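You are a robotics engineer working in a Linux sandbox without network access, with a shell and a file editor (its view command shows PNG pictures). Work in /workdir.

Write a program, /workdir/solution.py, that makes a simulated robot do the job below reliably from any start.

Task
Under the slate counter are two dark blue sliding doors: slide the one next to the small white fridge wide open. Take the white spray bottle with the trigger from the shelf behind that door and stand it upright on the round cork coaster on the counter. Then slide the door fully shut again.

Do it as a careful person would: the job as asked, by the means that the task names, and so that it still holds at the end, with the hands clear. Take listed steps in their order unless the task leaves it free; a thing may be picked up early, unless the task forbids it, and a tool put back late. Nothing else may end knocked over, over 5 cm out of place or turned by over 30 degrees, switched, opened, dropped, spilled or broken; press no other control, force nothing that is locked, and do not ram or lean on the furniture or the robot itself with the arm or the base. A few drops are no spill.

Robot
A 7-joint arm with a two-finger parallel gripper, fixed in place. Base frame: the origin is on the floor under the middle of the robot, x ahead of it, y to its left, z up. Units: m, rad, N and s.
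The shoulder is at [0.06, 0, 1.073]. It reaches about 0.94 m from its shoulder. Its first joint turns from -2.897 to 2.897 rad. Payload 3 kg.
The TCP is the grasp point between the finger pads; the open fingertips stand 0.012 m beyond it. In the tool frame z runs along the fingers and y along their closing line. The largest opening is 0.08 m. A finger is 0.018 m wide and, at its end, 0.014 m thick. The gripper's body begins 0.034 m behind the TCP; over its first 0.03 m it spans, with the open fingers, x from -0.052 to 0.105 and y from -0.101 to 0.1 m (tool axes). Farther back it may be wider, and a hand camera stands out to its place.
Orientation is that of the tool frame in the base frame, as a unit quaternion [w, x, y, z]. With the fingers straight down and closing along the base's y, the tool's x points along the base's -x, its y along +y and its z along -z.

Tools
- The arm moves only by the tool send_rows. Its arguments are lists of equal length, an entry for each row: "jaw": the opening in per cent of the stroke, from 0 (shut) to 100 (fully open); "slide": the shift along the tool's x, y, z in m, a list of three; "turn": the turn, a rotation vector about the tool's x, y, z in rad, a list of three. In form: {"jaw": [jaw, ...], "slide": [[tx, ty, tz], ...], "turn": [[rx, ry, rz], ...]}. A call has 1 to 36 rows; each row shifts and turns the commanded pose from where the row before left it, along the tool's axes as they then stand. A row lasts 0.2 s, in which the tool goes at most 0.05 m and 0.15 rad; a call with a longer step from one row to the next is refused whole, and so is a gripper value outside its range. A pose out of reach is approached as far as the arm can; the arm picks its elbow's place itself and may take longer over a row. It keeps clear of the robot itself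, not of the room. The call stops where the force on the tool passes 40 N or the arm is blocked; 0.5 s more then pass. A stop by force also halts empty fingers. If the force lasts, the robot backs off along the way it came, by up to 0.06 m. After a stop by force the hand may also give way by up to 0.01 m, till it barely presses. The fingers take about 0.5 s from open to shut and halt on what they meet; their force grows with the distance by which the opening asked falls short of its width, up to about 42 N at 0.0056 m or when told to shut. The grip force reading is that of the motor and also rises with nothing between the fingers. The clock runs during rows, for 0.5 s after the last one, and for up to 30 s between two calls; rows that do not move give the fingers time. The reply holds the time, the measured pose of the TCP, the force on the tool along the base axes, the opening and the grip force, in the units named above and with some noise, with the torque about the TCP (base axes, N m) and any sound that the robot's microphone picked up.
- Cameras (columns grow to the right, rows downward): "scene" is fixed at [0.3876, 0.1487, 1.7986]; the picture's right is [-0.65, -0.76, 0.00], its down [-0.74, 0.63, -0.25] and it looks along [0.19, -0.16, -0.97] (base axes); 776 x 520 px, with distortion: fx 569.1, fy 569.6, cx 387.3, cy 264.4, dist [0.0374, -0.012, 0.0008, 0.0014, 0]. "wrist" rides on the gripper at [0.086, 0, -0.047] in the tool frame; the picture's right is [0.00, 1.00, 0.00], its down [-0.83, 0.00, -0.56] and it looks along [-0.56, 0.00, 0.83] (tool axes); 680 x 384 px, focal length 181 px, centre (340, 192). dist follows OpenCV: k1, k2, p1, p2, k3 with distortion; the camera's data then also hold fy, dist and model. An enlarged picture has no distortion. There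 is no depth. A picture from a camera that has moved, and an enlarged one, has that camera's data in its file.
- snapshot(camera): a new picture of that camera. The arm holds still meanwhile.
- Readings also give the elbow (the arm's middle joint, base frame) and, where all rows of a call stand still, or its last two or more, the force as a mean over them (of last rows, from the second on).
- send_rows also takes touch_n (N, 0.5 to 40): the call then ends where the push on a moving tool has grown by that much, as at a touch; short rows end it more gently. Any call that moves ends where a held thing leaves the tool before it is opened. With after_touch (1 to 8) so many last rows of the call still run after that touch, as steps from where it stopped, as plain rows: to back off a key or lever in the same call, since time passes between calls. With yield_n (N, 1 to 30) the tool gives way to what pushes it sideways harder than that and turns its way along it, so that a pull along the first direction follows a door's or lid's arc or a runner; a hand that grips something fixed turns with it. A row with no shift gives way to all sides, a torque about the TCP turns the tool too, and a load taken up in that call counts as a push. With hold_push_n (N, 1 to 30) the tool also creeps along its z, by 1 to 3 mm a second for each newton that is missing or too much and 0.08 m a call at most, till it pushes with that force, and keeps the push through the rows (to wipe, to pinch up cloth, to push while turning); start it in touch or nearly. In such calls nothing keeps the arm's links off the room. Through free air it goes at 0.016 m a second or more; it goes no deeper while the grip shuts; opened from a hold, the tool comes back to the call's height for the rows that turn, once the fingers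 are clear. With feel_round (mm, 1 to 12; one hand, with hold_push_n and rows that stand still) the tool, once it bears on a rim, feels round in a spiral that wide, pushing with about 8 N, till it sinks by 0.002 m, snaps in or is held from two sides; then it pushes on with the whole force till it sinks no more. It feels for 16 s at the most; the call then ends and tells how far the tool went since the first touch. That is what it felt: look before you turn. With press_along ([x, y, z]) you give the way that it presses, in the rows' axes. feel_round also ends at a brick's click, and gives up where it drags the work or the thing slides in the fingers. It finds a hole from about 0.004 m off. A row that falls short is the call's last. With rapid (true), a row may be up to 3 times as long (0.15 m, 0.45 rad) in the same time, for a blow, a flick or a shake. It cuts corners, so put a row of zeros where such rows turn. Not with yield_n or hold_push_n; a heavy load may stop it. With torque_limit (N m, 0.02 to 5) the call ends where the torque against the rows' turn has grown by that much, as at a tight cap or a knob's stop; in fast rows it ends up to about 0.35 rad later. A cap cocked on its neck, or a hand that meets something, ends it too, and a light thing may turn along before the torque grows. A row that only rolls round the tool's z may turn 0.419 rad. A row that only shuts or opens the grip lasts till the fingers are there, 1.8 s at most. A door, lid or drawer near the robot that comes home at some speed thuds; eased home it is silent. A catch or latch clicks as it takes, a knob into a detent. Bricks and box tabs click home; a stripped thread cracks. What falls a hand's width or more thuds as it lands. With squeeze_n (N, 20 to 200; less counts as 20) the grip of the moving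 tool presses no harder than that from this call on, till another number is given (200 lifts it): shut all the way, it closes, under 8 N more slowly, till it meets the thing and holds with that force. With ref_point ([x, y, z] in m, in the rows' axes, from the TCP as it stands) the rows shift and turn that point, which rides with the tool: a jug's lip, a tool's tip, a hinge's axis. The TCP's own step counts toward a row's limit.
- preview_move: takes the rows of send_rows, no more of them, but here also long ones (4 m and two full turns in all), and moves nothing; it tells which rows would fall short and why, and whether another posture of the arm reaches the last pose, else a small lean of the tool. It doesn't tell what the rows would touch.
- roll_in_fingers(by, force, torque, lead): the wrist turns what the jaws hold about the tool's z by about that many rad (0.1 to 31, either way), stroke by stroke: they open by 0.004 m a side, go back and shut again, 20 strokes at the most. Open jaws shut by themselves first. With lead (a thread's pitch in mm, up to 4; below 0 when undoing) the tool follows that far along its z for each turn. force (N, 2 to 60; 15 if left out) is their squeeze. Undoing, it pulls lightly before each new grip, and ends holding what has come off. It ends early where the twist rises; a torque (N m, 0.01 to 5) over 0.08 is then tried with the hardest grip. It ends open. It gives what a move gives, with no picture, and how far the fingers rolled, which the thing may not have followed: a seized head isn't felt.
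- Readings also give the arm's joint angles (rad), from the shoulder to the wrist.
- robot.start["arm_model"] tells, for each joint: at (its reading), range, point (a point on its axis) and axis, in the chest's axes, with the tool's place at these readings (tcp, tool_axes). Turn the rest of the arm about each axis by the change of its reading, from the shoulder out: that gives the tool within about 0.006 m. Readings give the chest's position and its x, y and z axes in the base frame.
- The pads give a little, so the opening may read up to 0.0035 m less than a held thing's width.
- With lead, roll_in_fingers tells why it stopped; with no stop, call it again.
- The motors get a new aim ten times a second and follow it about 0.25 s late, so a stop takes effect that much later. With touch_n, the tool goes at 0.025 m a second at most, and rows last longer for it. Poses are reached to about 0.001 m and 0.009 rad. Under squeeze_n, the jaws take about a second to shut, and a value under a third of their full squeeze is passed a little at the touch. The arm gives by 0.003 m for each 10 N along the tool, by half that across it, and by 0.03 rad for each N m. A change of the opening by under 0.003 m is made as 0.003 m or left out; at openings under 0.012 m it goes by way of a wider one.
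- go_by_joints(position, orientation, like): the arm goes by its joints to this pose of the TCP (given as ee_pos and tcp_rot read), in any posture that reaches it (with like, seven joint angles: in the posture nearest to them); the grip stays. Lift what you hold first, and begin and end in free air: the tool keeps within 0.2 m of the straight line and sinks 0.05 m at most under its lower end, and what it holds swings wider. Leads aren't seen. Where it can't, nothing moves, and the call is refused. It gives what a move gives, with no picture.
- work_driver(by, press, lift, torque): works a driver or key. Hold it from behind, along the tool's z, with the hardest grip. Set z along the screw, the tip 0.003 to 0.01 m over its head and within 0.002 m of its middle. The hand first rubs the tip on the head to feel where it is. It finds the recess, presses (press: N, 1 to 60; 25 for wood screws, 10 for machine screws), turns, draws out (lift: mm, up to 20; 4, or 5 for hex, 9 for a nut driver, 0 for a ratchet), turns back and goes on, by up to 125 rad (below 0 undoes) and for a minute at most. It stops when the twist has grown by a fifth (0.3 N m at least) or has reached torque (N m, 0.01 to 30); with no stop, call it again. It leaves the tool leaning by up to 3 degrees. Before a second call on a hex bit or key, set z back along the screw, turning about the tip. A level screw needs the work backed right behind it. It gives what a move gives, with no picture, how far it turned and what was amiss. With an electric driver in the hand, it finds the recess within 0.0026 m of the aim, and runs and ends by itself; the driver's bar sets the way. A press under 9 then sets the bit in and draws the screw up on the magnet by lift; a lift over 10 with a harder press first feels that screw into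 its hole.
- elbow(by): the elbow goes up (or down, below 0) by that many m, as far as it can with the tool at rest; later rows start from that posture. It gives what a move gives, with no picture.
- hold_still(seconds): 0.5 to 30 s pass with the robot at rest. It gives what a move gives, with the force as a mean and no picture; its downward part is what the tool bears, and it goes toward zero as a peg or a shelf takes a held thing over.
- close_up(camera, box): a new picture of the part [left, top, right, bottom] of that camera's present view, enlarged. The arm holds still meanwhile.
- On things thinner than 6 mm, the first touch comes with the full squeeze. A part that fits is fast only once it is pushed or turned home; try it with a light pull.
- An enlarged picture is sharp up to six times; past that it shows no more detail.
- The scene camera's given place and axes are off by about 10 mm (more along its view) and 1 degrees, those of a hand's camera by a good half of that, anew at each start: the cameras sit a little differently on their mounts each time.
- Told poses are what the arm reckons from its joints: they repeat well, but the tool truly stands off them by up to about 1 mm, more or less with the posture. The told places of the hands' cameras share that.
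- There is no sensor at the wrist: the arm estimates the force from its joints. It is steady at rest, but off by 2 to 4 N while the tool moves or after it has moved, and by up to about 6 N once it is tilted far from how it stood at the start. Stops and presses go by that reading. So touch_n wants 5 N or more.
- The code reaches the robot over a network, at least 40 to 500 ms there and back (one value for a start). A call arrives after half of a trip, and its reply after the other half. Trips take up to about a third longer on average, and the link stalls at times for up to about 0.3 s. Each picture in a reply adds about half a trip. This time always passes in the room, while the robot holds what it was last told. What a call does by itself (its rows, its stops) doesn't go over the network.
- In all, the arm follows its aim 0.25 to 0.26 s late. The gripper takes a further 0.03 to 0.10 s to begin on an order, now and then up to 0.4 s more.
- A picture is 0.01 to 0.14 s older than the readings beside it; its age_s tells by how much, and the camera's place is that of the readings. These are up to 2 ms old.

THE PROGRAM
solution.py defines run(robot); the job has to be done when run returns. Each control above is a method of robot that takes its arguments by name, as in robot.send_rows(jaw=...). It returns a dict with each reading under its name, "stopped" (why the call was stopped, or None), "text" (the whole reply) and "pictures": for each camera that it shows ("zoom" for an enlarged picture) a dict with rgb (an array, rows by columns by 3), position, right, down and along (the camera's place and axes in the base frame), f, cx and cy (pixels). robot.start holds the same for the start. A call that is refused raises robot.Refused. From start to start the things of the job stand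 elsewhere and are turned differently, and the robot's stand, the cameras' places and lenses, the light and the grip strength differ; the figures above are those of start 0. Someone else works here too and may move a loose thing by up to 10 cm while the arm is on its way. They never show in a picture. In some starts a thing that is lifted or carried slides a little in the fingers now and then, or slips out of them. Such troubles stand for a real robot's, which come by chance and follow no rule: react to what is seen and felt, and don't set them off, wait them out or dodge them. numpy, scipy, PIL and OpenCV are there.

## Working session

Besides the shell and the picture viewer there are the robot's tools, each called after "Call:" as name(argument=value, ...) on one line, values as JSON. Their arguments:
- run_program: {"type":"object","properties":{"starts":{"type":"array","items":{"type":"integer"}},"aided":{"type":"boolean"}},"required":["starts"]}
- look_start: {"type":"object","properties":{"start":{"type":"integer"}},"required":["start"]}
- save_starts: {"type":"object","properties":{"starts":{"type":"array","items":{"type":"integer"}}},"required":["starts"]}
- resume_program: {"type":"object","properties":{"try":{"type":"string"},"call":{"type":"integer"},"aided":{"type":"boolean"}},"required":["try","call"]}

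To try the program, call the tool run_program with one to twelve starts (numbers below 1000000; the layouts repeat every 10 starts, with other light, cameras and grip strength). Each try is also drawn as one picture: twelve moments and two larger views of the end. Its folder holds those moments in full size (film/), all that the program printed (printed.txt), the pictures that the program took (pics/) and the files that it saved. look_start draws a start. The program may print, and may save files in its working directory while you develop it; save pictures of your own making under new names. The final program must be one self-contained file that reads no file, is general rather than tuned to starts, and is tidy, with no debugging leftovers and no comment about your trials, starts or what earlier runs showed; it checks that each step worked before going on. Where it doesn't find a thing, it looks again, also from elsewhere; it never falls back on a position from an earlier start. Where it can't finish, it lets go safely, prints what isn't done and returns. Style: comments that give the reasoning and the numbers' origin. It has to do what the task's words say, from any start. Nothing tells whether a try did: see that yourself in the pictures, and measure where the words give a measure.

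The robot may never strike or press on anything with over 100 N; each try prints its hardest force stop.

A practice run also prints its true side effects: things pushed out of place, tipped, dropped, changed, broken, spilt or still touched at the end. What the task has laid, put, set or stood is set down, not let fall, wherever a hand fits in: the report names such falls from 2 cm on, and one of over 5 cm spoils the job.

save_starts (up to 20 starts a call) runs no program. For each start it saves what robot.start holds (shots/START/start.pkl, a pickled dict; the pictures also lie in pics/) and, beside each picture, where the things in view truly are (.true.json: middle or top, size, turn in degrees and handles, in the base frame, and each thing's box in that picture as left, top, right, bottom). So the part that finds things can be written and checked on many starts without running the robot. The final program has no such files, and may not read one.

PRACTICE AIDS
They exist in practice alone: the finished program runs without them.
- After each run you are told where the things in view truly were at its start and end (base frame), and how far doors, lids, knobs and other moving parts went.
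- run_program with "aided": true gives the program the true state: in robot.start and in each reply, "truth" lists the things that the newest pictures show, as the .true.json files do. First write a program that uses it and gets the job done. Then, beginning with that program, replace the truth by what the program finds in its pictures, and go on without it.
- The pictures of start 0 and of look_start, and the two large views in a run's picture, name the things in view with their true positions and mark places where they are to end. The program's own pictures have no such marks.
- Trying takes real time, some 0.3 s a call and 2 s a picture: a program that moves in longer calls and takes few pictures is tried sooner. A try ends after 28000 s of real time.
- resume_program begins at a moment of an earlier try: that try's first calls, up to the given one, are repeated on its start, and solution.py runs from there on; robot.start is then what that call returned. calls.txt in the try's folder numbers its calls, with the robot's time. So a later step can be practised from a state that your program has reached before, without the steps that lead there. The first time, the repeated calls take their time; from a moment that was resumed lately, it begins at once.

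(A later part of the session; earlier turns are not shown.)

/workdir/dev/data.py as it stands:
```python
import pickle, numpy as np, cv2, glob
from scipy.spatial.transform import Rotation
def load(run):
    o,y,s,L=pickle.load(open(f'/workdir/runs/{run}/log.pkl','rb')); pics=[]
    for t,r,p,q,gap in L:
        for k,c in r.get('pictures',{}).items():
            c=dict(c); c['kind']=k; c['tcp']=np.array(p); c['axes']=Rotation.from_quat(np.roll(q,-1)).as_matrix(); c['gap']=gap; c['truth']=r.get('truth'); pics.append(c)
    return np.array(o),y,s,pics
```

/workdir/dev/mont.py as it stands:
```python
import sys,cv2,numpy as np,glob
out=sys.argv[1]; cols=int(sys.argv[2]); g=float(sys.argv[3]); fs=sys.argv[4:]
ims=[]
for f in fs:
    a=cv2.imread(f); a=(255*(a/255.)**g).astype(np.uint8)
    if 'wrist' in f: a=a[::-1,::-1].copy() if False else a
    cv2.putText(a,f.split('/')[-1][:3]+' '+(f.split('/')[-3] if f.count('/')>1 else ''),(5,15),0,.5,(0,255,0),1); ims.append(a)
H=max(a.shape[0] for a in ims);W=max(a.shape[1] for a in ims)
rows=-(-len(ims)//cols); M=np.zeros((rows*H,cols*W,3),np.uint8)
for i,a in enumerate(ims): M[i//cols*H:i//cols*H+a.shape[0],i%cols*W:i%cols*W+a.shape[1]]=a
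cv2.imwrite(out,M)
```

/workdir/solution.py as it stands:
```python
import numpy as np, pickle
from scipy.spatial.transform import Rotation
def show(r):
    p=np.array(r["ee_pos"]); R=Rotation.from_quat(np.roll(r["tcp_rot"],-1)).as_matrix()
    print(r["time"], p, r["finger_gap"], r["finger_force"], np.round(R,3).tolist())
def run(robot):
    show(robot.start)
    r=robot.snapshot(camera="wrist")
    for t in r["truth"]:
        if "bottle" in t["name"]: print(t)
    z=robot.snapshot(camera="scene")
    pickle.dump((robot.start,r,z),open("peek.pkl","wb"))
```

```bash
cd /workdir && cat > dev/peek.py <<'E'
import numpy as np, pickle
from scipy.spatial.transform import Rotation
np.set_printoptions(precision=4, suppress=True, linewidth=200)
def show(robot, tag, zoom=False):
    s=robot.send_rows(jaw=[G[0]],slide=[[0,0,0]],turn=[[0,0,0]]) if G else robot.start
    p=np.array(s["ee_pos"]); R=Rotation.from_quat(np.roll(s["tcp_rot"],-1)).as_matrix()
    r=robot.snapshot(camera="wrist")
    for t in r["truth"]:
        if t["name"]=="desengordurante bottle": print(tag, s["finger_gap"], s["contact_force"], "tcp", p, "bottle", t["centre"], "rel", (np.array(t["centre"])-p)@R, t["yaw"], t["tilt"], t["foot_top_z"])
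    if zoom: robot.close_up(camera="wrist", box=[180,210,460,368])
    return R
G=[]
def move(robot, R, by, g0, g1, n, **k):
    G[:]=[g1/0.0008]
    r=robot.send_rows(jaw=list(np.linspace(g0,g1,n+1)[1:]/0.0008),slide=[list(np.array(by)@R/n)]*n,turn=[[0,0,0]]*n, **k)
    print("   ", r["stopped"])
def run(robot):
    R=show(robot,"start",True)
    f=R[:,2]*[1,1,0]; f/=np.linalg.norm(f); up=np.array([0,0,1.])
    move(robot,R,0*f,0.028,0.028,3); show(robot,"open 28",True)
    move(robot,R,-0.01*f,0.028,0.034,4); show(robot,"back 10",True)
    move(robot,R,-0.01*f,0.034,0.039,4); show(robot,"back 20",True)
    move(robot,R,-0.03*up,0.039,0.039,10,touch_n=8); show(robot,"sunk",True)
    move(robot,R,0*f,0.065,0.065,4); show(robot,"wide")
    move(robot,R,-0.06*f-0.015*up,0.065,0.065,6); show(robot,"out")
E
cp dev/peek.py solution.py
```

```text
(no output)
```

Call:
resume_program(try="017_start108", call=102, aided=true)

```text
start 108: the program ran to its end; ended at 170 s after 24 calls; force stops 0; side effects: degreaser is still touched; degreaser trigger is still touched; picture: runs/020_start108/film.png
truly, at the start (base frame, m): shelf cupboard sliding door middle [0.416, 0.444, 0.441], slid to 0.0 (shut 0.0, open 0.54); cork coaster middle [0.557, 0.539, 0.913], turned 98.0 degrees
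truly, at the end (base frame, m): shelf cupboard sliding door middle [0.034, 0.826, 0.441], slid to 0.54 (shut 0.0, open 0.54); desengordurante bottle middle [0.486, 0.534, 1.049], turned -84.0 degrees; cork coaster middle [0.554, 0.539, 0.919], turned 98.0 degrees; desengordurante bottle trigger middle [0.47, 0.574, 1.137], turned to -0.0 degrees (shut 0.0, open 20.0); salt crock lid middle [0.629, 0.728, 1.025], turned -135.0 degrees; lid middle [0.424, 0.806, 1.143], turned -65.0 degrees; small basket middle [0.75, 0.608, 0.985], turned -135.0 degrees; salt crock middle [0.629, 0.728, 0.945], turned -135.0 degrees; dish soap bottle middle [0.424, 0.806, 1.029], turned -65.0 degrees
truly, parts that move: shelf cupboard sliding door slides from 0 (shut) to 540 (open) mm: 0 at the start, 0 to 540 on the way, 540 at the end; desengordurante bottle trigger turns from 0 (shut) to 20 (open) degrees: -0 at the start, -0 to -0 on the way, -0 at the end
start 0.0233 [-0.8, 3.5, -2.2] tcp [0.5722 0.5386 1.133 ] bottle [0.549, 0.532, 1.053] rel [-0.0806 -0.0012 -0.0221] -84.0 5 [0.914, 1.192]
    None
open 28 0.0297 [-0.9, 3.0, 2.1] tcp [0.5723 0.5387 1.1331] bottle [0.549, 0.535, 1.053] rel [-0.0805 -0.0038 -0.0219] -84.0 5 [0.914, 1.192]
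    None
back 10 0.0332 [1.1, 2.1, 5.7] tcp [0.5632 0.5361 1.1329] bottle [0.542, 0.535, 1.053] rel [-0.08   -0.0063 -0.0198] -84.0 3 [0.914, 1.191]
    None
back 20 0.0372 [0.5, 1.5, 5.2] tcp [0.5533 0.5329 1.1329] bottle [0.534, 0.534, 1.052] rel [-0.081  -0.0075 -0.0174] -84.0 3 [0.915, 1.19]
    stopped in row 3: the force on the tool changed by as much as was asked; the commanded pose now lies on the row's line, as far along as the tool got
sunk 0.0374 [0.3, 2.3, 2.7] tcp [0.5535 0.5326 1.1328] bottle [0.534, 0.534, 1.052] rel [-0.081  -0.0078 -0.0172] -84.0 2 [0.915, 1.19]
    None
wide 0.0645 [-0.3, 1.2, 3.9] tcp [0.5524 0.5327 1.133 ] bottle [0.531, 0.543, 1.054] rel [-0.0789 -0.0173 -0.0167] -85.0 5 [0.914, 1.193]
    None
out 0.0651 [0.8, 4.7, 24.0] tcp [0.4954 0.5194 1.1272] bottle [0.486, 0.534, 1.049] rel [-0.0782 -0.0158 -0.0067] -84.0 8 [0.909, 1.19]
```

```bash
cd /workdir && ls runs/020_start108/pics/*.png | tail -14 | tr '\n' ' '; python dev/mont.py dev/m.png 2 0.7 $(ls runs/020_start108/pics/*_zoom.png | tail -5) $(ls runs/020_start108/pics/*_wrist.png | tail -1)
```

```text
runs/020_start108/pics/129_wrist.png runs/020_start108/pics/130_zoom.png runs/020_start108/pics/133_wrist.png runs/020_start108/pics/134_zoom.png runs/020_start108/pics/137_wrist.png runs/020_start108/pics/138_zoom.png runs/020_start108/pics/142_wrist.png runs/020_start108/pics/143_zoom.png runs/020_start108/pics/146_wrist.png runs/020_start108/pics/147_zoom.png runs/020_start108/pics/150_wrist.png runs/020_start108/pics/154_wrist.png 
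```

View /workdir/dev/m.png

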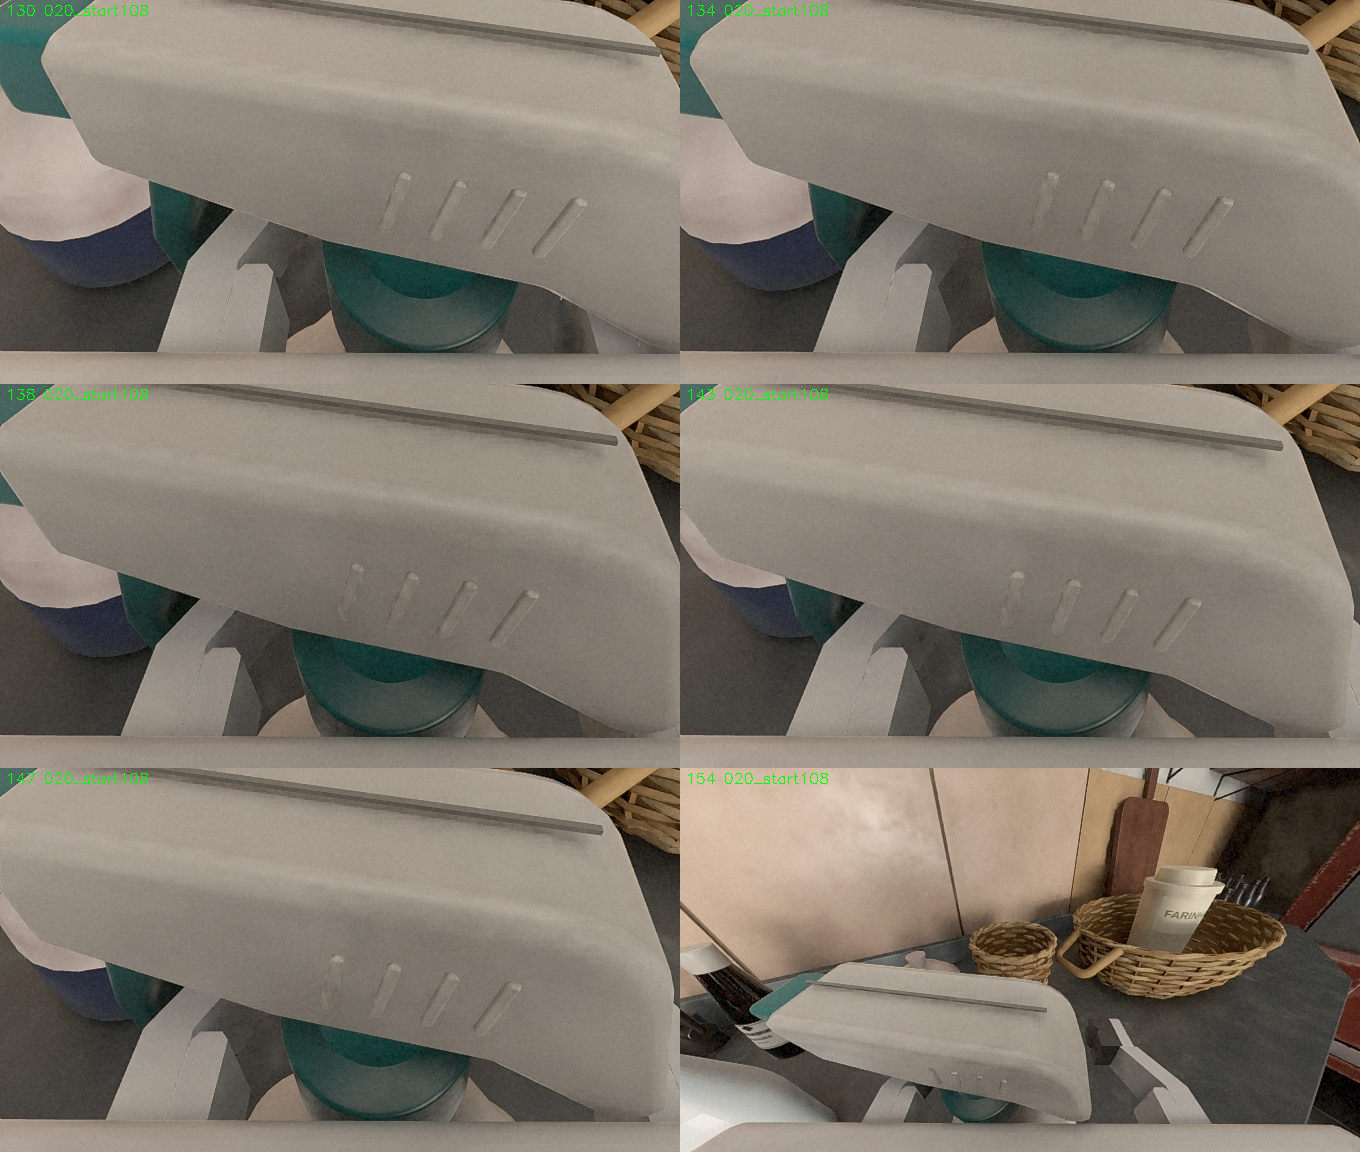

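View /workdir/runs/020_start108/film.png

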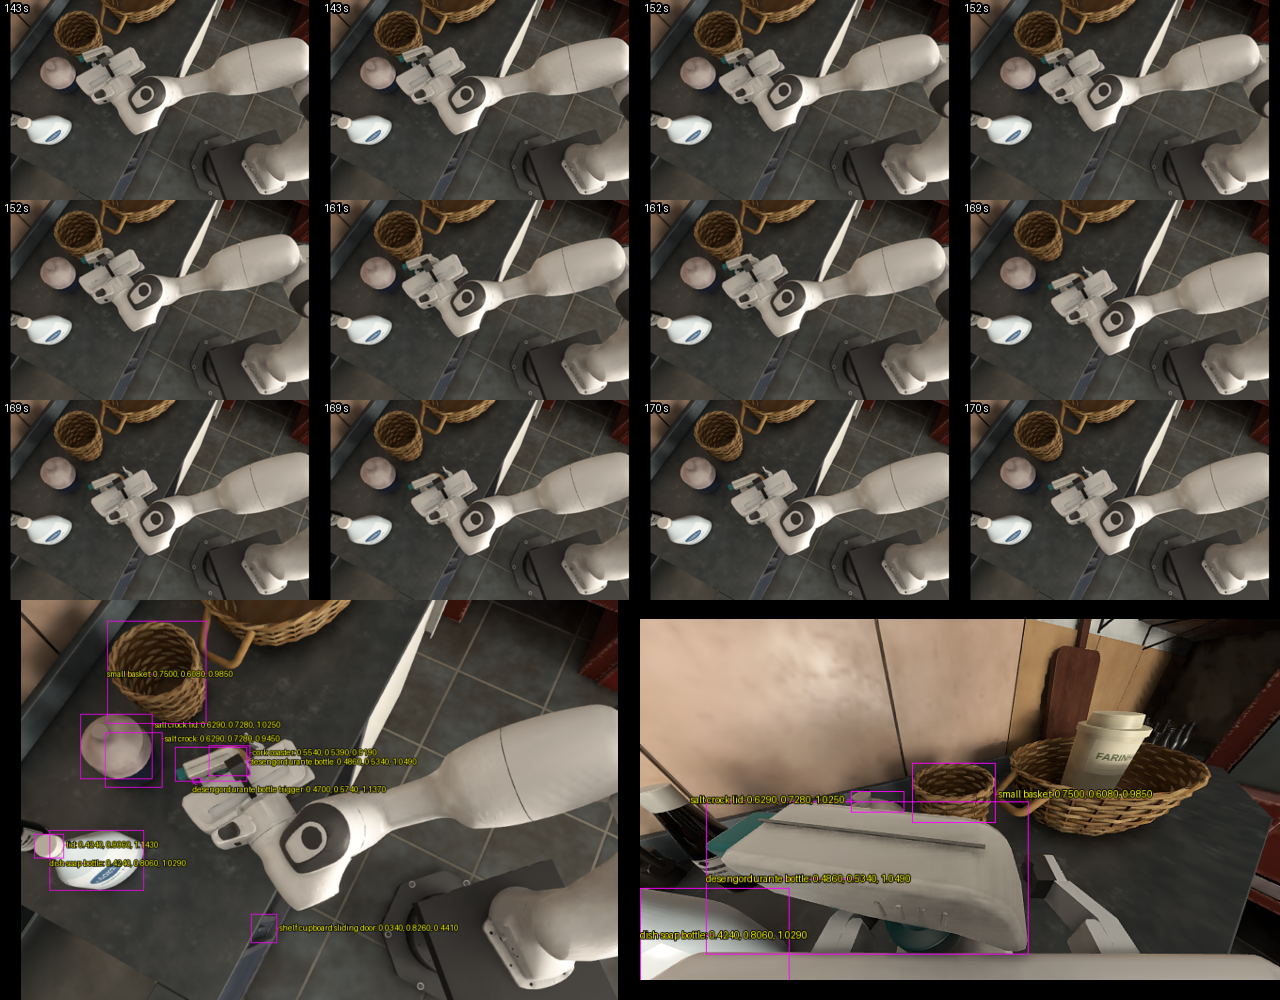

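```bash
cd /workdir && cat > dev/peekbase.py <<'E'
import numpy as np, pickle
from scipy.spatial.transform import Rotation
np.set_printoptions(precision=4, suppress=True, linewidth=200)
class H:
    def __init__(s, robot):
        s.robot=robot; s.s=robot.start; s.g=0
    @property
    def R(s): return Rotation.from_quat(np.roll(s.s["tcp_rot"],-1)).as_matrix()
    @property
    def p(s): return np.array(s.s["ee_pos"])
    def show(s, tag):
        r=s.robot.snapshot(camera="wrist")
        T={t["name"]:t for t in r["truth"]}
        b=T["desengordurante bottle"]; t=T.get("desengordurante bottle trigger")
        s.b=b
        f=s.R[:,2]*[1,1,0]; f/=np.linalg.norm(f); M=np.array([f,np.cross([0,0,1],f),[0,0,1]])
        if not hasattr(s,"M"): s.M=M; s.o=np.array(b["centre"])*[1,1,0]
        print("%-9s"%tag, s.s["finger_gap"], "F", np.round(s.M@s.s["contact_force"],1), "tcp", s.M@(s.p-s.o), "c", s.M@(np.array(b["centre"])-s.o), "pivot in tool", t and (np.array(t["pivot"])-s.p)@s.R, b["yaw"], "tilt", b["tilt"], b["foot_top_z"][0], (s.s.get("stopped") or "")[:40])
    def move(s, by, g, n, turn=(0,0,0), **k):
        by=np.array(by)@s.M; R=s.R; tv=(np.array(turn)@s.M)@R
        sl=[list((by/n)@R@Rotation.from_rotvec(tv*i/n).as_matrix()) for i in range(n)]
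        s.s=s.robot.send_rows(jaw=[g/0.0008]*n,slide=sl,turn=[list(tv/n)]*n, **k)
E
cat dev/peekbase.py - > solution.py <<'E'
def run(robot):
    h=H(robot); h.show("start")
    h.move([0,0,-(h.b["foot_top_z"][0]-0.916)+0.008],0,10); h.show("low")
    h.move([0,0,-0.02],0,10,touch_n=6); h.show("touch")
    h.move([0,0,0],0.032,4); h.show("open")
    for i in range(7):
        h.move([-0.0025,0,-0.004],0.032 if i<3 else 0.038,2); h.show("diag%d"%i)
    h.move([0,0,0],0.05,4); h.show("open")
    h.move([-0.05,0,-0.005],0.05,6); h.show("out")
E
```

```text
(no output)
```

Call:
resume_program(try="017_start108", call=97, aided=true)

```text
start 108: the program ran to its end; ended at 166 s after 25 calls; force stops 0; side effects: none; picture: runs/021_start108/film.png
truly, at the start (base frame, m): shelf cupboard sliding door middle [0.416, 0.444, 0.441], slid to 0.0 (shut 0.0, open 0.54); cork coaster middle [0.557, 0.539, 0.913], turned 98.0 degrees
truly, at the end (base frame, m): shelf cupboard sliding door middle [0.034, 0.826, 0.441], slid to 0.54 (shut 0.0, open 0.54); desengordurante bottle middle [0.538, 0.533, 1.051], turned -86.0 degrees; desengordurante bottle trigger middle [0.535, 0.57, 1.141], turned to -0.0 degrees (shut 0.0, open 20.0); salt crock lid middle [0.629, 0.728, 1.025], turned -135.0 degrees; small basket middle [0.75, 0.608, 0.985], turned -135.0 degrees; salt crock middle [0.629, 0.728, 0.945], turned -135.0 degrees; lid middle [0.424, 0.806, 1.143], turned -65.0 degrees; dish soap bottle middle [0.424, 0.806, 1.029], turned -65.0 degrees; vinegar bottle middle [0.523, 0.948, 1.01], turned -65.0 degrees
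truly, parts that move: shelf cupboard sliding door slides from 0 (shut) to 540 (open) mm: 0 at the start, 0 to 540 on the way, 540 at the end; desengordurante bottle trigger turns from 0 (shut) to 20 (open) degrees: -0 at the start, -0 to -0 on the way, -0 at the end
start     0.0233 F [-0.5  2.1 -4.6] tcp [ 0.0178 -0.0015  1.1747] c [0.    0.    1.093] pivot in tool [ 0.031  -0.0347 -0.0094] -84.0 tilt 1 0.957 
low       0.0233 F [-0.3  1.8 -3.6] tcp [ 0.0171 -0.0011  1.1418] c [-0.001   0.0003  1.06  ] pivot in tool [ 0.0319 -0.0345 -0.0097] -84.0 tilt 1 0.924 
touch     0.0233 F [-0.1  4.1 -0.7] tcp [ 0.0178 -0.0025  1.1331] c [-0.0003 -0.001   1.051 ] pivot in tool [ 0.0315 -0.0347 -0.0097] -84.0 tilt 1 0.915 stopped in row 7: the force on the tool 
open      0.0315 F [-0.4  3.   2.8] tcp [ 0.0169 -0.0021  1.1332] c [-0.0004  0.0022  1.052 ] pivot in tool [ 0.0315 -0.0388 -0.0097] -84.0 tilt 1 0.915 
diag0     0.0315 F [ 2.5  0.9 11.1] tcp [ 0.0151 -0.0026  1.1331] c [-0.0017  0.0015  1.052 ] pivot in tool [ 0.0315 -0.0389 -0.01  ] -84.0 tilt 1 0.915 
diag1     0.0315 F [ 1.9 -0.4 19.5] tcp [ 0.0138 -0.0032  1.133 ] c [-0.0026  0.0017  1.051 ] pivot in tool [ 0.0314 -0.0389 -0.0099] -84.0 tilt 1 0.915 
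diag2     0.0317 F [ 1.9 -0.8 26. ] tcp [ 0.011  -0.0034  1.1327] c [-0.0046  0.0023  1.051 ] pivot in tool [ 0.0316 -0.0391 -0.0102] -85.0 tilt 1 0.915 
diag3     0.0374 F [-0.4  2.4  3.9] tcp [ 0.0069 -0.0014  1.1174] c [-0.0032 -0.0002  1.051 ] pivot in tool [ 0.0468 -0.0335 -0.0012] -86.0 tilt 0 0.916 
diag4     0.0376 F [0.2 2.5 3. ] tcp [ 0.0046 -0.002   1.1135] c [-0.0032 -0.0002  1.051 ] pivot in tool [ 0.0507 -0.0339  0.0013] -86.0 tilt 0 0.916 
diag5     0.0376 F [0.4 3.1 3.3] tcp [ 0.0022 -0.0017  1.1096] c [-0.0032 -0.0002  1.051 ] pivot in tool [ 0.0544 -0.0337  0.0039] -86.0 tilt 0 0.916 
diag6     0.0376 F [0.5 3.4 3.9] tcp [-0.0005 -0.0018  1.1056] c [-0.0032 -0.0002  1.051 ] pivot in tool [ 0.0583 -0.0337  0.0068] -86.0 tilt 0 0.916 
open      0.0495 F [0.4 3.5 4.2] tcp [-0.0004 -0.0016  1.1057] c [-0.0032 -0.0002  1.051 ] pivot in tool [ 0.0582 -0.0336  0.0068] -86.0 tilt 0 0.916 
out       0.0495 F [0.3 1.6 3.3] tcp [-0.0503 -0.0025  1.1007] c [-0.0032 -0.0002  1.051 ] pivot in tool [ 0.0607 -0.0345  0.0569] -86.0 tilt 0 0.916
```

```bash
cd /workdir && cat dev/peekbase.py - > solution.py <<'E'
def run(robot):
    h=H(robot); h.show("start")
    h.move([0,0,0.02],0,4)
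    h.move([0.14,0,0],0,14); h.show("in")
    h.move([0,0,-0.012],0,4); h.show("low")
    h.move([0,0,-0.02],0,10,touch_n=6); h.show("touch")
    h.move([0,0,0],0.038,4); h.show("open")
    for i in range(7):
        h.move([-0.0025,0,-0.004],0.038,2); h.show("diag%d"%i)
    h.move([0,0,0],0.05,4); h.show("open")
    h.move([-0.05,0,-0.005],0.05,6); h.show("out")
E
grep -n "calib\|front" runs/017_start108/trace.txt runs/017_start102/trace.txt
```

```text
runs/017_start108/trace.txt:13:   calib 0.63 [-0.0048 -0.0012 -0.0064  0.      0.     -0.0061] [1.0621 1.0064 0.9315]
runs/017_start108/trace.txt:15:   front 6.86
runs/017_start108/trace.txt:26:   front 4.77
runs/017_start108/trace.txt:30:   front 3.97
runs/017_start102/trace.txt:7:   calib 0.75 [-0.0005 -0.0051  0.002   0.      0.      0.0146] [1.0178 0.9956 0.9866]
runs/017_start102/trace.txt:9:   front 7.28
runs/017_start102/trace.txt:13:   front 5.16
runs/017_start102/trace.txt:17:   front 4.23
```

Call:
resume_program(try="017_start102", call=56, aided=true)

```text
start 102: the program ran to its end; ended at 95 s after 28 calls; force stops 0; side effects: none; picture: runs/022_start102/film.png
truly, at the start (base frame, m): shelf cupboard sliding door middle [0.657, -0.133, 0.441], slid to 0.0 (shut 0.0, open 0.54); cork coaster middle [0.767, -0.264, 0.913], turned -152.0 degrees
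truly, at the end (base frame, m): shelf cupboard sliding door middle [1.038, 0.249, 0.441], slid to 0.54 (shut 0.0, open 0.54); desengordurante bottle middle [0.641, -0.325, 0.575], turned -154.0 degrees; cork coaster middle [0.767, -0.264, 0.913], turned -152.0 degrees; desengordurante bottle trigger middle [0.675, -0.31, 0.665], turned to -0.0 degrees (shut 0.0, open 20.0); sponge middle [0.785, -0.247, 0.456]; sponge middle [0.87, -0.163, 0.456]; sponge middle [0.955, -0.078, 0.456]; small basket middle [0.82, -0.467, 0.985], turned 135.0 degrees
truly, parts that move: shelf cupboard sliding door slides from 0 (shut) to 540 (open) mm: 0 at the start, 0 to 540 on the way, 540 at the end; desengordurante bottle trigger turns from 0 (shut) to 20 (open) degrees: -0 at the start, -0 to -0 on the way, -0 at the end
start     0.0241 F [ 3.1  2.4 -9.7] tcp [0.0166 0.0009 0.6594] c [0.    0.    0.576] pivot in tool [ 0.0294 -0.0354 -0.0083] -155.0 tilt 2 0.439 
in        0.0241 F [  2.2   3.1 -10.5] tcp [0.1573 0.002  0.6792] c [0.1407 0.0012 0.596 ] pivot in tool [ 0.0296 -0.0355 -0.0083] -155.0 tilt 2 0.459 
low       0.0241 F [ 2.7  1.6 -9.3] tcp [0.157  0.0012 0.6675] c [0.1407 0.0012 0.584 ] pivot in tool [ 0.0293 -0.0355 -0.0086] -155.0 tilt 2 0.447 
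touch     0.0241 F [ 3.   1.4 -6.6] tcp [0.1574 0.0014 0.6595] c [0.1407 0.0012 0.576 ] pivot in tool [ 0.0293 -0.0361 -0.0084] -155.0 tilt 2 0.439 stopped in row 6: the force on the tool 
open      0.0378 F [ 3.   0.8 -2.7] tcp [0.1575 0.0012 0.6596] c [0.1407 0.0048 0.577 ] pivot in tool [ 0.0291 -0.0436 -0.0083] -156.0 tilt 4 0.439 
diag0     0.0378 F [ 2.9 -0.2  5.7] tcp [0.1561 0.0017 0.6594] c [0.1399 0.0053 0.577 ] pivot in tool [ 0.0292 -0.0429 -0.0084] -156.0 tilt 4 0.438 
diag1     0.0378 F [ 3.   0.8 -1.4] tcp [0.1516 0.0016 0.651 ] c [0.142  0.0014 0.576 ] pivot in tool [ 0.037  -0.0365  0.0007] -156.0 tilt 2 0.439 
diag2     0.0378 F [ 1.9 -1.2 -1.6] tcp [0.1499 0.0013 0.6478] c [0.1407 0.0012 0.576 ] pivot in tool [ 0.0402 -0.0356  0.0009] -156.0 tilt 2 0.439 
diag3     0.0378 F [ 3.6 -0.1 -1.4] tcp [0.1474 0.0014 0.6433] c [0.1393 0.0009 0.576 ] pivot in tool [ 0.0447 -0.0351  0.0009] -156.0 tilt 2 0.439 
diag4     0.0378 F [ 4.5  0.4 -1.3] tcp [0.1447 0.0015 0.6389] c [0.1379 0.0007 0.576 ] pivot in tool [ 0.049  -0.0339  0.002 ] -156.0 tilt 2 0.439 
diag5     0.0378 F [3.9 0.4 0.1] tcp [0.1425 0.0014 0.6358] c [ 0.1373 -0.0002  0.576 ] pivot in tool [ 0.052  -0.0337  0.0031] -156.0 tilt 2 0.439 
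diag6     0.0381 F [ 3.6  1.5 -1.3] tcp [0.1394 0.0017 0.6311] c [ 0.1373 -0.0002  0.576 ] pivot in tool [ 0.0566 -0.0326  0.006 ] -156.0 tilt 2 0.439 
open      0.05 F [ 3.8  0.8 -2.6] tcp [0.1395 0.0014 0.631 ] c [0.1388 0.0037 0.576 ] pivot in tool [ 0.0566 -0.0381  0.0071] -154.0 tilt 2 0.439 
out       0.05 F [ 3.3  1.7 -2.6] tcp [0.0897 0.0017 0.6263] c [ 0.142  -0.0022  0.575 ] pivot in tool [ 0.0564 -0.0286  0.0631] -154.0 tilt 0 0.44
```

```bash
cd /workdir && cat dev/peekbase.py - > solution.py <<'E'
def run(robot):
    h=H(robot); h.show("start")
    h.move([0,0,-(h.b["foot_top_z"][0]-0.916)+0.008],0,10); h.show("low")
    h.move([0,0,-0.02],0,10,touch_n=6); h.show("touch")
    h.move([0,-0.004,0],0.038,4); h.show("open")
    for i in range(5):
        h.move([-0.001,0,-0.0035],0.038,2); h.show("diag%d"%i)
    h.move([-0.013,0.004,-0.0125],0.038,6); h.show("neck")
    h.move([0,0,0],0.065,4); h.show("open")
    h.move([-0.06,0,-0.015],0.065,6); h.show("out")
E
```

```text
(no output)
```

Call:
resume_program(try="017_start108", call=97, aided=true)

```text
start 108: the program ran to its end; ended at 165 s after 23 calls; force stops 0; side effects: none; picture: runs/023_start108/film.png
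truly, at the start (base frame, m): shelf cupboard sliding door middle [0.416, 0.444, 0.441], slid to 0.0 (shut 0.0, open 0.54); cork coaster middle [0.557, 0.539, 0.913], turned 98.0 degrees
truly, at the end (base frame, m): shelf cupboard sliding door middle [0.034, 0.826, 0.441], slid to 0.54 (shut 0.0, open 0.54); desengordurante bottle middle [0.54, 0.533, 1.051], turned -85.0 degrees; cork coaster middle [0.557, 0.539, 0.913], turned 98.0 degrees; desengordurante bottle trigger middle [0.536, 0.57, 1.141], turned to -0.0 degrees (shut 0.0, open 20.0); salt crock lid middle [0.629, 0.728, 1.025], turned -135.0 degrees; salt crock middle [0.629, 0.728, 0.945], turned -135.0 degrees; lid middle [0.424, 0.806, 1.143], turned -65.0 degrees; small basket middle [0.75, 0.608, 0.985], turned -135.0 degrees; dish soap bottle middle [0.424, 0.806, 1.029], turned -65.0 degrees; vinegar bottle middle [0.523, 0.948, 1.01], turned -65.0 degrees
truly, parts that move: shelf cupboard sliding door slides from 0 (shut) to 540 (open) mm: 0 at the start, 0 to 540 on the way, 540 at the end; desengordurante bottle trigger turns from 0 (shut) to 20 (open) degrees: -0 at the start, -0 to -0 on the way, -0 at the end
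start     0.0233 F [-0.5  2.1 -4.6] tcp [ 0.0178 -0.0015  1.1747] c [0.    0.    1.093] pivot in tool [ 0.031  -0.0347 -0.0094] -84.0 tilt 1 0.957 
low       0.0233 F [ 0.   2.1 -4.3] tcp [ 0.0169 -0.0015  1.1415] c [-0.0012 -0.0007  1.06  ] pivot in tool [ 0.0322 -0.0339 -0.0098] -84.0 tilt 1 0.924 
touch     0.0233 F [-0.1  2.9 -1.5] tcp [ 0.0176 -0.0021  1.1331] c [-0.0003 -0.001   1.051 ] pivot in tool [ 0.0316 -0.0343 -0.0095] -84.0 tilt 1 0.915 stopped in row 7: the force on the tool 
open      0.0383 F [-0.5  4.2  1.2] tcp [ 0.017  -0.0057  1.1328] c [-0.0004  0.0022  1.052 ] pivot in tool [ 0.0316 -0.0426 -0.0096] -84.0 tilt 1 0.915 
diag0     0.0383 F [-0.1  2.8  8.8] tcp [ 0.0166 -0.0059  1.1328] c [-0.0004  0.0022  1.052 ] pivot in tool [ 0.0316 -0.0418 -0.0095] -85.0 tilt 1 0.916 
diag1     0.0383 F [ 0.2  2.8 13.7] tcp [ 0.0162 -0.0068  1.1327] c [-0.0007  0.0012  1.051 ] pivot in tool [ 0.0315 -0.0422 -0.0103] -85.0 tilt 1 0.916 
diag2     0.0383 F [ 0.5  0.4 21.9] tcp [ 0.0152 -0.0071  1.1323] c [-0.0017  0.0015  1.051 ] pivot in tool [ 0.0319 -0.0415 -0.0096] -85.0 tilt 1 0.916 
diag3     0.0383 F [0.2 3.1 3.2] tcp [ 0.0135 -0.0063  1.1195] c [-0.0012 -0.0007  1.051 ] pivot in tool [ 0.0451 -0.038  -0.0069] -85.0 tilt 0 0.916 
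diag4     0.0383 F [-1.   3.2  4. ] tcp [ 0.0118 -0.0062  1.1159] c [-0.0012 -0.0007  1.051 ] pivot in tool [ 0.0487 -0.0378 -0.005 ] -85.0 tilt 0 0.916 
neck      0.0383 F [1.4 3.3 4.3] tcp [-0.0006 -0.0021  1.1028] c [-0.0012 -0.0007  1.051 ] pivot in tool [ 0.0611 -0.0337  0.0079] -85.0 tilt 0 0.916 
open      0.0653 F [1.5 3.3 4.3] tcp [-0.0005 -0.002   1.103 ] c [-0.0012 -0.0007  1.051 ] pivot in tool [ 0.0609 -0.0336  0.0078] -85.0 tilt 0 0.916 
out       0.0653 F [0.7 2.8 3.2] tcp [-0.0608 -0.0022  1.0884] c [-0.0012 -0.0007  1.051 ] pivot in tool [ 0.0725 -0.0334  0.069 ] -85.0 tilt 0 0.916
```

```bash
cd /workdir && cat dev/cov.py; cat dev/lib2.py | head -60; python - <<'E'
import pickle,glob,numpy as np
from scipy.spatial.transform import Rotation
for d in sorted(glob.glob('runs/017*/log.pkl')):
    o,y,st,L=pickle.load(open(d,'rb'))
    out=[]
    for i,l in enumerate(L,1):
        r=l[1]
        if r.get('finger_force',0)>15 and l[4]>0.022:
            R=Rotation.from_quat(np.roll(l[3],-1)).as_matrix()
            out.append(round(-np.degrees(np.arcsin(R[2,2]))))
    print(d.split('/')[1],out)
E
```

```text
import sys,pickle,time; sys.path.insert(0,'/workdir')
import solution as S, numpy as np
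from solution import *
STANDS=[(0,-0.578,0.218),(45,-0.496,0.374),(-45,-0.497,-0.038),(0,-0.628,0.367),None,(0,-0.628,0.269),(42,-0.603,0.096),None,(45,-0.546,0.224),(0,-0.579,0.267)]
class R:
    start=pickle.load(open('/workdir/shots/0/start.pkl','rb'))
class Got(Exception): pass
def mk(st):
    j=Job(R); a=j.arm; a.yaw=deg(st[0]); a.origin=(a.shoulder-rz(a.yaw)@vec(st[1],st[2],0))*vec(1,1,0)
    def tr(plans):
        raise Got(plans)
    j.travel=tr; j.body.grip=lambda g:None
    return j
def code(j,b):
    if j.plan_neck(b): return 'N'
    try: j.draw_nearer(b,[])
    except Got as g: return 'd' if g.args[0] else '.'
if __name__=='__main__':
  for k in eval(sys.argv[1]):
    j=mk(STANDS[k]); print('layout',k,'rows u .15 .19 .23 .27 .30; cols v .18 .14 .10 .07')
    for u in (0.15,0.19,0.23,0.27,0.30):
        print('  ',u,' '.join(code(j,Bottle([u,v,SHELF+NECK,0,0,0])) for v in (0.18,0.14,0.10,0.07)),flush=True)
import sys,time,glob,os,pickle,json; sys.path.insert(0,'/workdir/dev')
import data,kin
for f in ('p0_head','p1_arm','p2_eye'): exec(open(f'/workdir/dev/{f}.py').read())
np.set_printoptions(precision=1,suppress=True,linewidth=200)
class B:
    def __init__(s,start): s.arm=Arm(start)
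    def set(s,w): s.w=w
    place=property(lambda s:s.arm.to_room(s.w['tcp'])); axes=property(lambda s:rz(-s.arm.yaw)@s.w['axes']); gap=property(lambda s:s.w['gap'])
    pose=property(lambda s:(s.place,s.axes))
    def call(s,name,**k): return {'pictures':{'zoom':s.w,'wrist':s.w,'scene':s.w}}
def thing(w,n):
    for t in w['truth'] or []:
        if n in t['name']: return t
def setup(r):
    o,y,s,P=data.load(r); b=B(s); e=Eye(b); a=b.arm
    f=f'/workdir/runs/{r}/cal2.pkl'
    if not os.path.exists(f):
        e.find_kitchen([Picture(p) for p in s['pictures'].values()])
        b.set([p for p in P if p['kind']=='zoom'][0]); e.calibrate()
        for w in [p for p in P if p['kind']=='wrist'][:3]: b.set(w); e.study_front()
        pickle.dump((a.yaw,a.origin,e.mount,e.white),open(f,'wb'))
    a.yaw,a.origin,e.mount,e.white=pickle.load(open(f,'rb'))
    return s,P,b,e,a
def overlay(e,w,bts,g=0.7):
    p=Picture(w); im=cv2.resize((255*(w['rgb']/255.)**g).astype(np.uint8)[:,:,::-1].copy(),None,fx=1.5,fy=1.5)
    for bt,c in zip(bts,[(0,0,255),(0,255,255),(255,0,0)]):
        for part in [*TEAL_PARTS,HEAD]:
            cv2.polylines(im,[cv2.convexHull(np.int32(16*(1.5*(p.project(e.arm.to_base(bt.point(part)),e.mount)+.5)-.5)))],True,c,1,cv2.LINE_AA,4)
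    return im
017_start100 [-5, -5, -5, -5, -5, -5, -5, -7, -7, -7, -7, -8, -8, -7, -7, -5, -5, -5, -5, -5]
017_start101 [0, 0, 0, 0, 0, 0, 0, 0, 0, 0, 0, 0, 0, 0, 0, 0, 0, 0, -2, -2, -2, -3, -3, -3]
017_start102 [-5, -5, -5, -5, -5, 32, 34, 32, 32, 32, 32, 31, 28, 29, 28, 28, 28, 31, 31, 31, 31, 31, 32, 31, 29, 29, 32, 31, 31, 31, 31]
017_start103 [0, 0, 0, 0, 0, -1, -1, -1, -1, -1, -1, -1, -1, -1, -1, -1, -2, -2, -2, -2, -1, -1, -1]
017_start104 [-5, -5, -5, -5, -5, -5, -5, -6, -6, -6, -6, -6, -6, -6, -6, -6, -6, -6, -17, -17, -17, -19, -19, -19]
017_start105 [0, 0, 0, 0, 0, 0, 0, -1, 0, 0, 0, 0, 0, 0, 0, 0, 0, -1, -1, -1, 0, 0]
017_start106 [-5, -5, -5, -5, -5, -5, -5, -6, -6, -6, -6, -6, -6, -6, -6, -6, -6, -6, -6, -6, -6, -4, -4, -1, -1, -1]
017_start107 [-5, -5, -5, -5, -5, -5, -5, -10, -10, -10, -9, -10, -9, -10, -10, -8, -8, -8, -7, -7, -7]
017_start108 [-5, -5, -5, -5, -5, -5, -7, -7, -7, -7, -7, -7, -7, -7, -7, -7, -7, -7, -7, -7, -3, -3, -3, 1, 1, 1, 5, 5, 5, 5, 5, 3, 3, 3, 3, 2, 0, 0]
017_start109 [0, 0, 0, 0, 0, 0, 0, 0, 0, 0, -1, -1, -1, 0, 0, -1, -1, -1, -1, 0, -1, 0, 0, 0, -2, -1, -2, -2, -1, -1, -2]
```

```bash
cd /workdir && for k in 100 101 103 104 106 107 108 109; do echo == $k; grep "held\|under\|survey" runs/017_start$k/trace.txt; done; cat dev/an33.py; cat dev/data.py
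```

```text
== 100
   survey [0.98 0.99] [0.1979 0.1152 0.6298 0.     0.     6.3323]
   held 0.93 [0.1976 0.1138 0.6406 0.012  0.0264 0.0116] [ 0.0028 -0.0012 -0.0011]
   held 0.96 [ 0.0228  0.162   0.6557  0.0235  0.0365 -0.0218] [ 0.0029 -0.0012 -0.0043]
   held 0.99 [ 0.0094  0.5974  1.1696 -0.0185 -0.0353 -0.0719] [ 0.0035 -0.0016 -0.0092]
   held 0.99 [ 0.0939  0.2512  1.1651  0.0008  0.004  -0.6188] [ 0.0015 -0.0033 -0.0094]
   held 0.99 [ 0.0936  0.2476  1.1256 -0.003   0.0013 -0.6132] [ 0.0011 -0.0045 -0.0088]
   held 0.99 [ 0.0935  0.2507  1.1053  0.0021  0.0028 -0.618 ] [ 0.0014 -0.0033 -0.0092]
   survey [0.93 0.97] [ 0.0994  0.2461  1.1048  0.      0.     -0.6466]
   coaster under 0.18 [0.094 0.248 0.916] [0.0994 0.2461 0.9158]
   coaster under 0.18 [0.094 0.248 0.916] [0.0994 0.2461 0.9158]
== 101
   survey [0.97 0.99] [0.2324 0.1164 0.6299 0.     0.     0.0853]
   held 0.91 [0.2317 0.1156 0.64   0.01   0.0065 0.0226] [ 0.0026  0.0006 -0.0014]
   held 0.93 [0.0226 0.1543 0.6581 0.0255 0.0031 0.0263] [ 0.0026  0.0008 -0.0013]
   held 0.97 [ 0.1099  0.5526  1.174  -0.0144  0.0363 -0.0819] [ 0.0017 -0.0001 -0.0022]
   held 0.92 [ 0.1814  0.256   1.1655  0.0165  0.0198 -0.3605] [ 0.0018 -0.0007 -0.0018]
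   held 0.91 [ 0.1815  0.256   1.1245 -0.0076  0.0058 -0.3591] [ 0.0012 -0.0011 -0.0025]
   held 0.91 [ 0.1824  0.256   1.106   0.0087  0.0017 -0.3563] [ 0.0012 -0.0012 -0.0019]
   survey [0.86 0.94] [ 0.1856  0.2566  1.1064 -0.      0.     -0.4083]
   coaster under 0.17 [0.18  0.256 0.916] [0.1856 0.2566 0.9174]
   coaster under 0.18 [0.18  0.256 0.916] [0.1856 0.2566 0.9174]
== 103
   survey [0.98 0.98] [0.2117 0.1287 0.6309 0.     0.     0.0661]
   survey [0.98 0.98] [ 0.142   0.1515  0.6305  0.      0.     -0.0913]
   held 0.86 [ 0.1438  0.1537  0.6401  0.0227  0.0011 -0.1207] [ 0.0032  0.0011 -0.0023]
   held 0.91 [ 0.0232  0.1733  0.6593  0.0226  0.0098 -0.112 ] [ 0.0032  0.0008 -0.0013]
   held 0.98 [ 0.0769  0.5805  1.1757 -0.0326  0.0307 -0.2325] [ 0.0011 -0.0007 -0.0005]
   held 0.95 [ 0.1633  0.2592  1.1643  0.0127 -0.0077  0.3029] [ 0.0022  0.0017 -0.0012]
   held 0.96 [0.1622 0.2577 1.1242 0.0035 0.0005 0.308 ] [ 0.0024  0.0013 -0.0009]
   held 0.98 [ 0.1625  0.2581  1.1051 -0.0035  0.0087  0.3078] [ 0.0019  0.0009 -0.0011]
   survey [0.97 0.96] [ 0.1661  0.2579  1.1055 -0.      0.      0.3408]
   coaster under 0.17 [0.162 0.258 0.916] [0.1661 0.2579 0.9165]
   coaster under 0.16 [0.162 0.256 0.916] [0.1661 0.2579 0.9165]
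== 104
   survey [0.99 0.99] [0.2125 0.0973 0.6313 0.     0.     0.0282]
   held 0.84 [0.2117 0.0989 0.6396 0.0075 0.01   0.0062] [ 0.0029 -0.0012 -0.0018]
   held 0.97 [0.0229 0.1664 0.6596 0.0134 0.0095 0.0135] [ 0.003 -0.001 -0.002]
   held 0.99 [0.0513 0.5669 1.1693 0.0609 0.1879 0.1368] [ 0.0022 -0.0018 -0.0071]
   held 0.99 [ 0.1367  0.2552  1.1643  0.0154  0.0353 -0.3553] [ 0.0029 -0.0043 -0.0066]
   held 0.99 [ 0.1363  0.2522  1.1261  0.001  -0.002  -0.3536] [ 0.0032 -0.0044 -0.0064]
   held 0.99 [ 0.1366  0.253   1.1043 -0.0059  0.0016 -0.3546] [ 0.0032 -0.0044 -0.0066]
   survey [0.95 0.99] [ 0.144   0.2536  1.1045  0.      0.     -0.3584]
   coaster under 0.18 [0.138 0.252 0.916] [0.144  0.2536 0.9155]
   coaster under 0.18 [0.136 0.25  0.916] [0.144  0.2536 0.9155]
== 106
   survey [0.97 0.99] [0.2124 0.1294 0.6293 0.     0.     0.0637]
   held 0.89 [0.2134 0.1307 0.6406 0.0165 0.0025 0.0145] [ 0.0014 -0.0002 -0.002 ]
   held 0.94 [0.0221 0.1635 0.6576 0.0234 0.0105 0.0251] [ 0.0015 -0.0003 -0.0021]
   held 0.98 [-0.0078  0.5807  1.1677 -0.0017 -0.0299  0.1811] [ 0.0001 -0.0009 -0.0097]
   held 0.95 [ 0.1478  0.2881  1.1651 -0.0526 -0.0479 -0.3774] [-0.0027 -0.0003 -0.0102]
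   held 0.97 [ 0.1495  0.2878  1.1249 -0.0063 -0.0002 -0.3725] [-0.0034  0.0002 -0.0095]
   held 0.98 [ 0.1506  0.2883  1.1056  0.0022 -0.0051 -0.3727] [-0.0029  0.0002 -0.0104]
   survey [0.92 0.98] [ 0.1599  0.2907  1.104   0.      0.     -0.37  ]
   coaster under 0.21 [0.148 0.286 0.916] [0.1599 0.2907 0.915 ]
   coaster under 0.22 [0.148 0.288 0.916] [0.1599 0.2907 0.915 ]
== 107
   survey [0.99 0.99] [0.1918 0.1156 0.63   0.     0.     0.0044]
   held 0.91 [0.1915 0.116  0.6406 0.0139 0.0062 0.0186] [ 0.0027  0.0003 -0.0005]
   held 0.95 [0.022  0.1464 0.6526 0.0276 0.0771 0.0206] [ 0.0019 -0.     -0.0077]
   held 0.99 [-0.0203  0.5274  1.1727 -0.0051 -0.034   0.1785] [-0.     -0.0004 -0.0097]
   held 0.94 [ 0.1704  0.253   1.1655 -0.0053 -0.002  -0.3579] [ 0.0001  0.0006 -0.0095]
   held 0.93 [ 0.1701  0.2524  1.125   0.0007  0.0034 -0.3579] [-0.0002  0.0004 -0.0094]
   held 0.93 [ 0.1695  0.2524  1.1049  0.0022  0.0048 -0.3569] [-0.0004  0.0007 -0.0094]
   survey [0.94 0.99] [ 0.1766  0.2483  1.1049  0.      0.     -0.3651]
   coaster under 0.17 [0.172 0.252 0.916] [0.1766 0.2483 0.9159]
   coaster under 0.18 [0.172 0.252 0.916] [0.1766 0.2483 0.9159]
== 108
   survey [0.99 0.98] [ 0.2211  0.1135  0.6296  0.      0.     -0.0052]
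   held 0.94 [0.2245 0.1148 0.6404 0.0158 0.0008 0.0201] [ 0.0039  0.0005 -0.0023]
   held 0.96 [0.0223 0.1492 0.6536 0.0198 0.0295 0.0231] [ 0.002   0.0004 -0.0059]
   held 0.98 [ 0.0222  0.5552  1.171  -0.0043 -0.0737  0.1728] [ 0.0006 -0.0003 -0.0099]
   held 0.85 [ 0.1778  0.2592  1.1459 -0.0291 -0.0651 -0.6992] [-0.0105  0.0068 -0.0287]
   held 0.87 [ 0.1892  0.2529  1.1256  0.0084 -0.0088 -0.6997] [-0.0115  0.0084 -0.028 ]
   held 0.89 [ 0.1871  0.2518  1.1053 -0.0051 -0.008  -0.7084] [-0.0116  0.008  -0.0277]
   survey [0. 0.] [ 0.0359  0.5195  1.1066 -0.      0.     -1.1287]
   survey [0. 0.] [-0.1064  0.2223  1.1066  0.      0.      0.0118]
   survey [0.63 0.96] [ 0.0839  0.322   1.0992  0.      0.     -0.276 ]
   coaster under 0.97 [0.192 0.252 0.916] [0.0839 0.322  0.9102]
   coaster under 0.28 [0.19  0.252 0.916] [0.0839 0.322  0.9102]
   held 0.95 [ 0.0832  0.3233  1.1114  0.0044  0.0207 -0.2711] [ 0.0023 -0.0006  0.    ]
   held 0.96 [-0.0163  0.3487  1.129   0.0097  0.0369 -0.2625] [ 0.0024 -0.0005 -0.0003]
   held 0.98 [ 0.0246  0.5562  1.1726  0.0038 -0.0077 -0.0109] [ 0.0031  0.0001 -0.0026]
   held 0.89 [ 0.19    0.2523  1.1589  0.0188  0.0307 -0.603 ] [ 0.0026 -0.0011 -0.009 ]
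   held 0.92 [ 0.1891  0.2515  1.1246 -0.0001  0.0188 -0.5977] [ 0.0025 -0.002  -0.0083]
   held 0.93 [ 0.1908  0.252   1.1055 -0.002  -0.0042 -0.5976] [ 0.0027 -0.0013 -0.0089]
   survey [0.94 0.98] [ 0.1969  0.2475  1.1058  0.      0.     -0.5915]
   coaster under 0.21 [0.188 0.252 0.916] [0.1969 0.2475 0.9168]
   coaster under 0.23 [0.188 0.252 0.916] [0.1969 0.2475 0.9168]
== 109
   survey [0.99 0.99] [ 0.2112  0.1023  0.6294 -0.      0.      6.3185]
   held 0.9 [0.2111 0.1034 0.6394 0.0143 0.0134 0.0149] [ 0.0012  0.     -0.0014]
   held 0.96 [0.0208 0.1359 0.6578 0.0162 0.0062 0.0194] [ 0.001   0.     -0.0016]
   held 0.99 [ 0.1009  0.5861  1.1663 -0.0088  0.0225 -0.0932] [ 0.0028 -0.0012 -0.0105]
   held 0.97 [ 0.1889  0.2612  1.1642 -0.002  -0.0059 -0.6308] [ 0.003  -0.0022 -0.0106]
   held 0.98 [ 0.1877  0.2591  1.1254 -0.0034  0.0064 -0.6278] [ 0.0027 -0.0024 -0.0105]
   held 0.98 [ 0.1889  0.2601  1.1043  0.0032 -0.0074 -0.6234] [ 0.0029 -0.002  -0.0107]
   survey [0.98 0.99] [ 0.1957  0.2565  1.1034  0.      0.     -0.6384]
   coaster under 0.17 [0.188 0.258 0.916] [0.1957 0.2565 0.9144]
   coaster under 0.18 [0.188 0.258 0.916] [0.1957 0.2565 0.9144]
exec(open('/workdir/dev/an32.py').read().split("if __name__")[0])
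# held views: error against truth for upright cases, and quality
C=[]
for d in sorted(glob.glob('/workdir/runs/01[345]_*')):
    r=d.split('/')[-1]
    if not os.path.exists(d+'/log.pkl'): continue
    s,P,b,e,a=setup(r)
    W=[w for w in P if w['kind']=='wrist' and 0.026<w['gap']<0.0315 and truth(w,a)]
    C+=[(r,b,e,a,w) for w in W[::2]]
for TEAL in [(0.11,0.27),(0.07,0.21),(0.05,0.17),(0.03,0.13)]:
    E=[]
    for r,b,e,a,w in C:
        g=truth(w,a); b.set(w); pic=e.look()
        f,(q,)=e.fit_bottle([pic],g,[0.002,0.002,0.004,0.06,0.06,0.06])
        R=rz(g.turn)
        E.append(np.r_[(f.neck-g.neck)@R*1e3,((f.foot-g.foot)@R*1e3)[:2],q])
    E=np.array(E); print(TEAL,len(E),np.median(E,0),E.std(0),E[:,-1].min(),flush=True)
import pickle, numpy as np, cv2, glob
from scipy.spatial.transform import Rotation
def load(run):
    o,y,s,L=pickle.load(open(f'/workdir/runs/{run}/log.pkl','rb')); pics=[]
    for t,r,p,q,gap in L:
        for k,c in r.get('pictures',{}).items():
            c=dict(c); c['kind']=k; c['tcp']=np.array(p); c['axes']=Rotation.from_quat(np.roll(q,-1)).as_matrix(); c['gap']=gap; c['truth']=r.get('truth'); pics.append(c)
    return np.array(o),y,s,pics
```

```bash
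cd /workdir && cat dev/peekbase.py - > solution.py <<'E'
def run(robot):
    h=H(robot); h.show("start")
    print(np.degrees(np.arcsin(h.R[2,2])))
    h.move([0,0,0],0,4,turn=(0,np.arcsin(h.R[2,2]),0)); h.show("level"); print(h.s["finger_force"])
    for i in range(6):
        h.move([0.02,-0.04,0],0,3); h.show("go%d"%i); print(h.s["time"], h.s["finger_force"])
E
python - <<'E'
import pickle
o,y,st,L=pickle.load(open('/workdir/runs/017_start108/log.pkl','rb'))
print(L[91][1]['text'])
E
```

```text
time: 137.5
ee_pos: [0.2265, 0.6338, 1.1809]
tcp_rot: [-0.283, 0.611, 0.256, 0.694]
contact_force: [-0.8, 2.9, -5.4]
mean force: [-0.75, 2.88, -5.41]
torque: [-0.05, 0.45, 0.0]
finger_gap: 0.029
finger_force: 19.9
joint angles: [-0.518, -0.066, 1.955, 2.175, -2.292, 0.944, -0.616]
elbow: [0.0529, 0.092, 1.386]
chest position: [0.0001, 0.0001, 1.073]
chest axes: [[1.0, 0.0, -0.0001], [0.0, 1.0, -0.0002], [0.0001, 0.0002, 1.0]]
```

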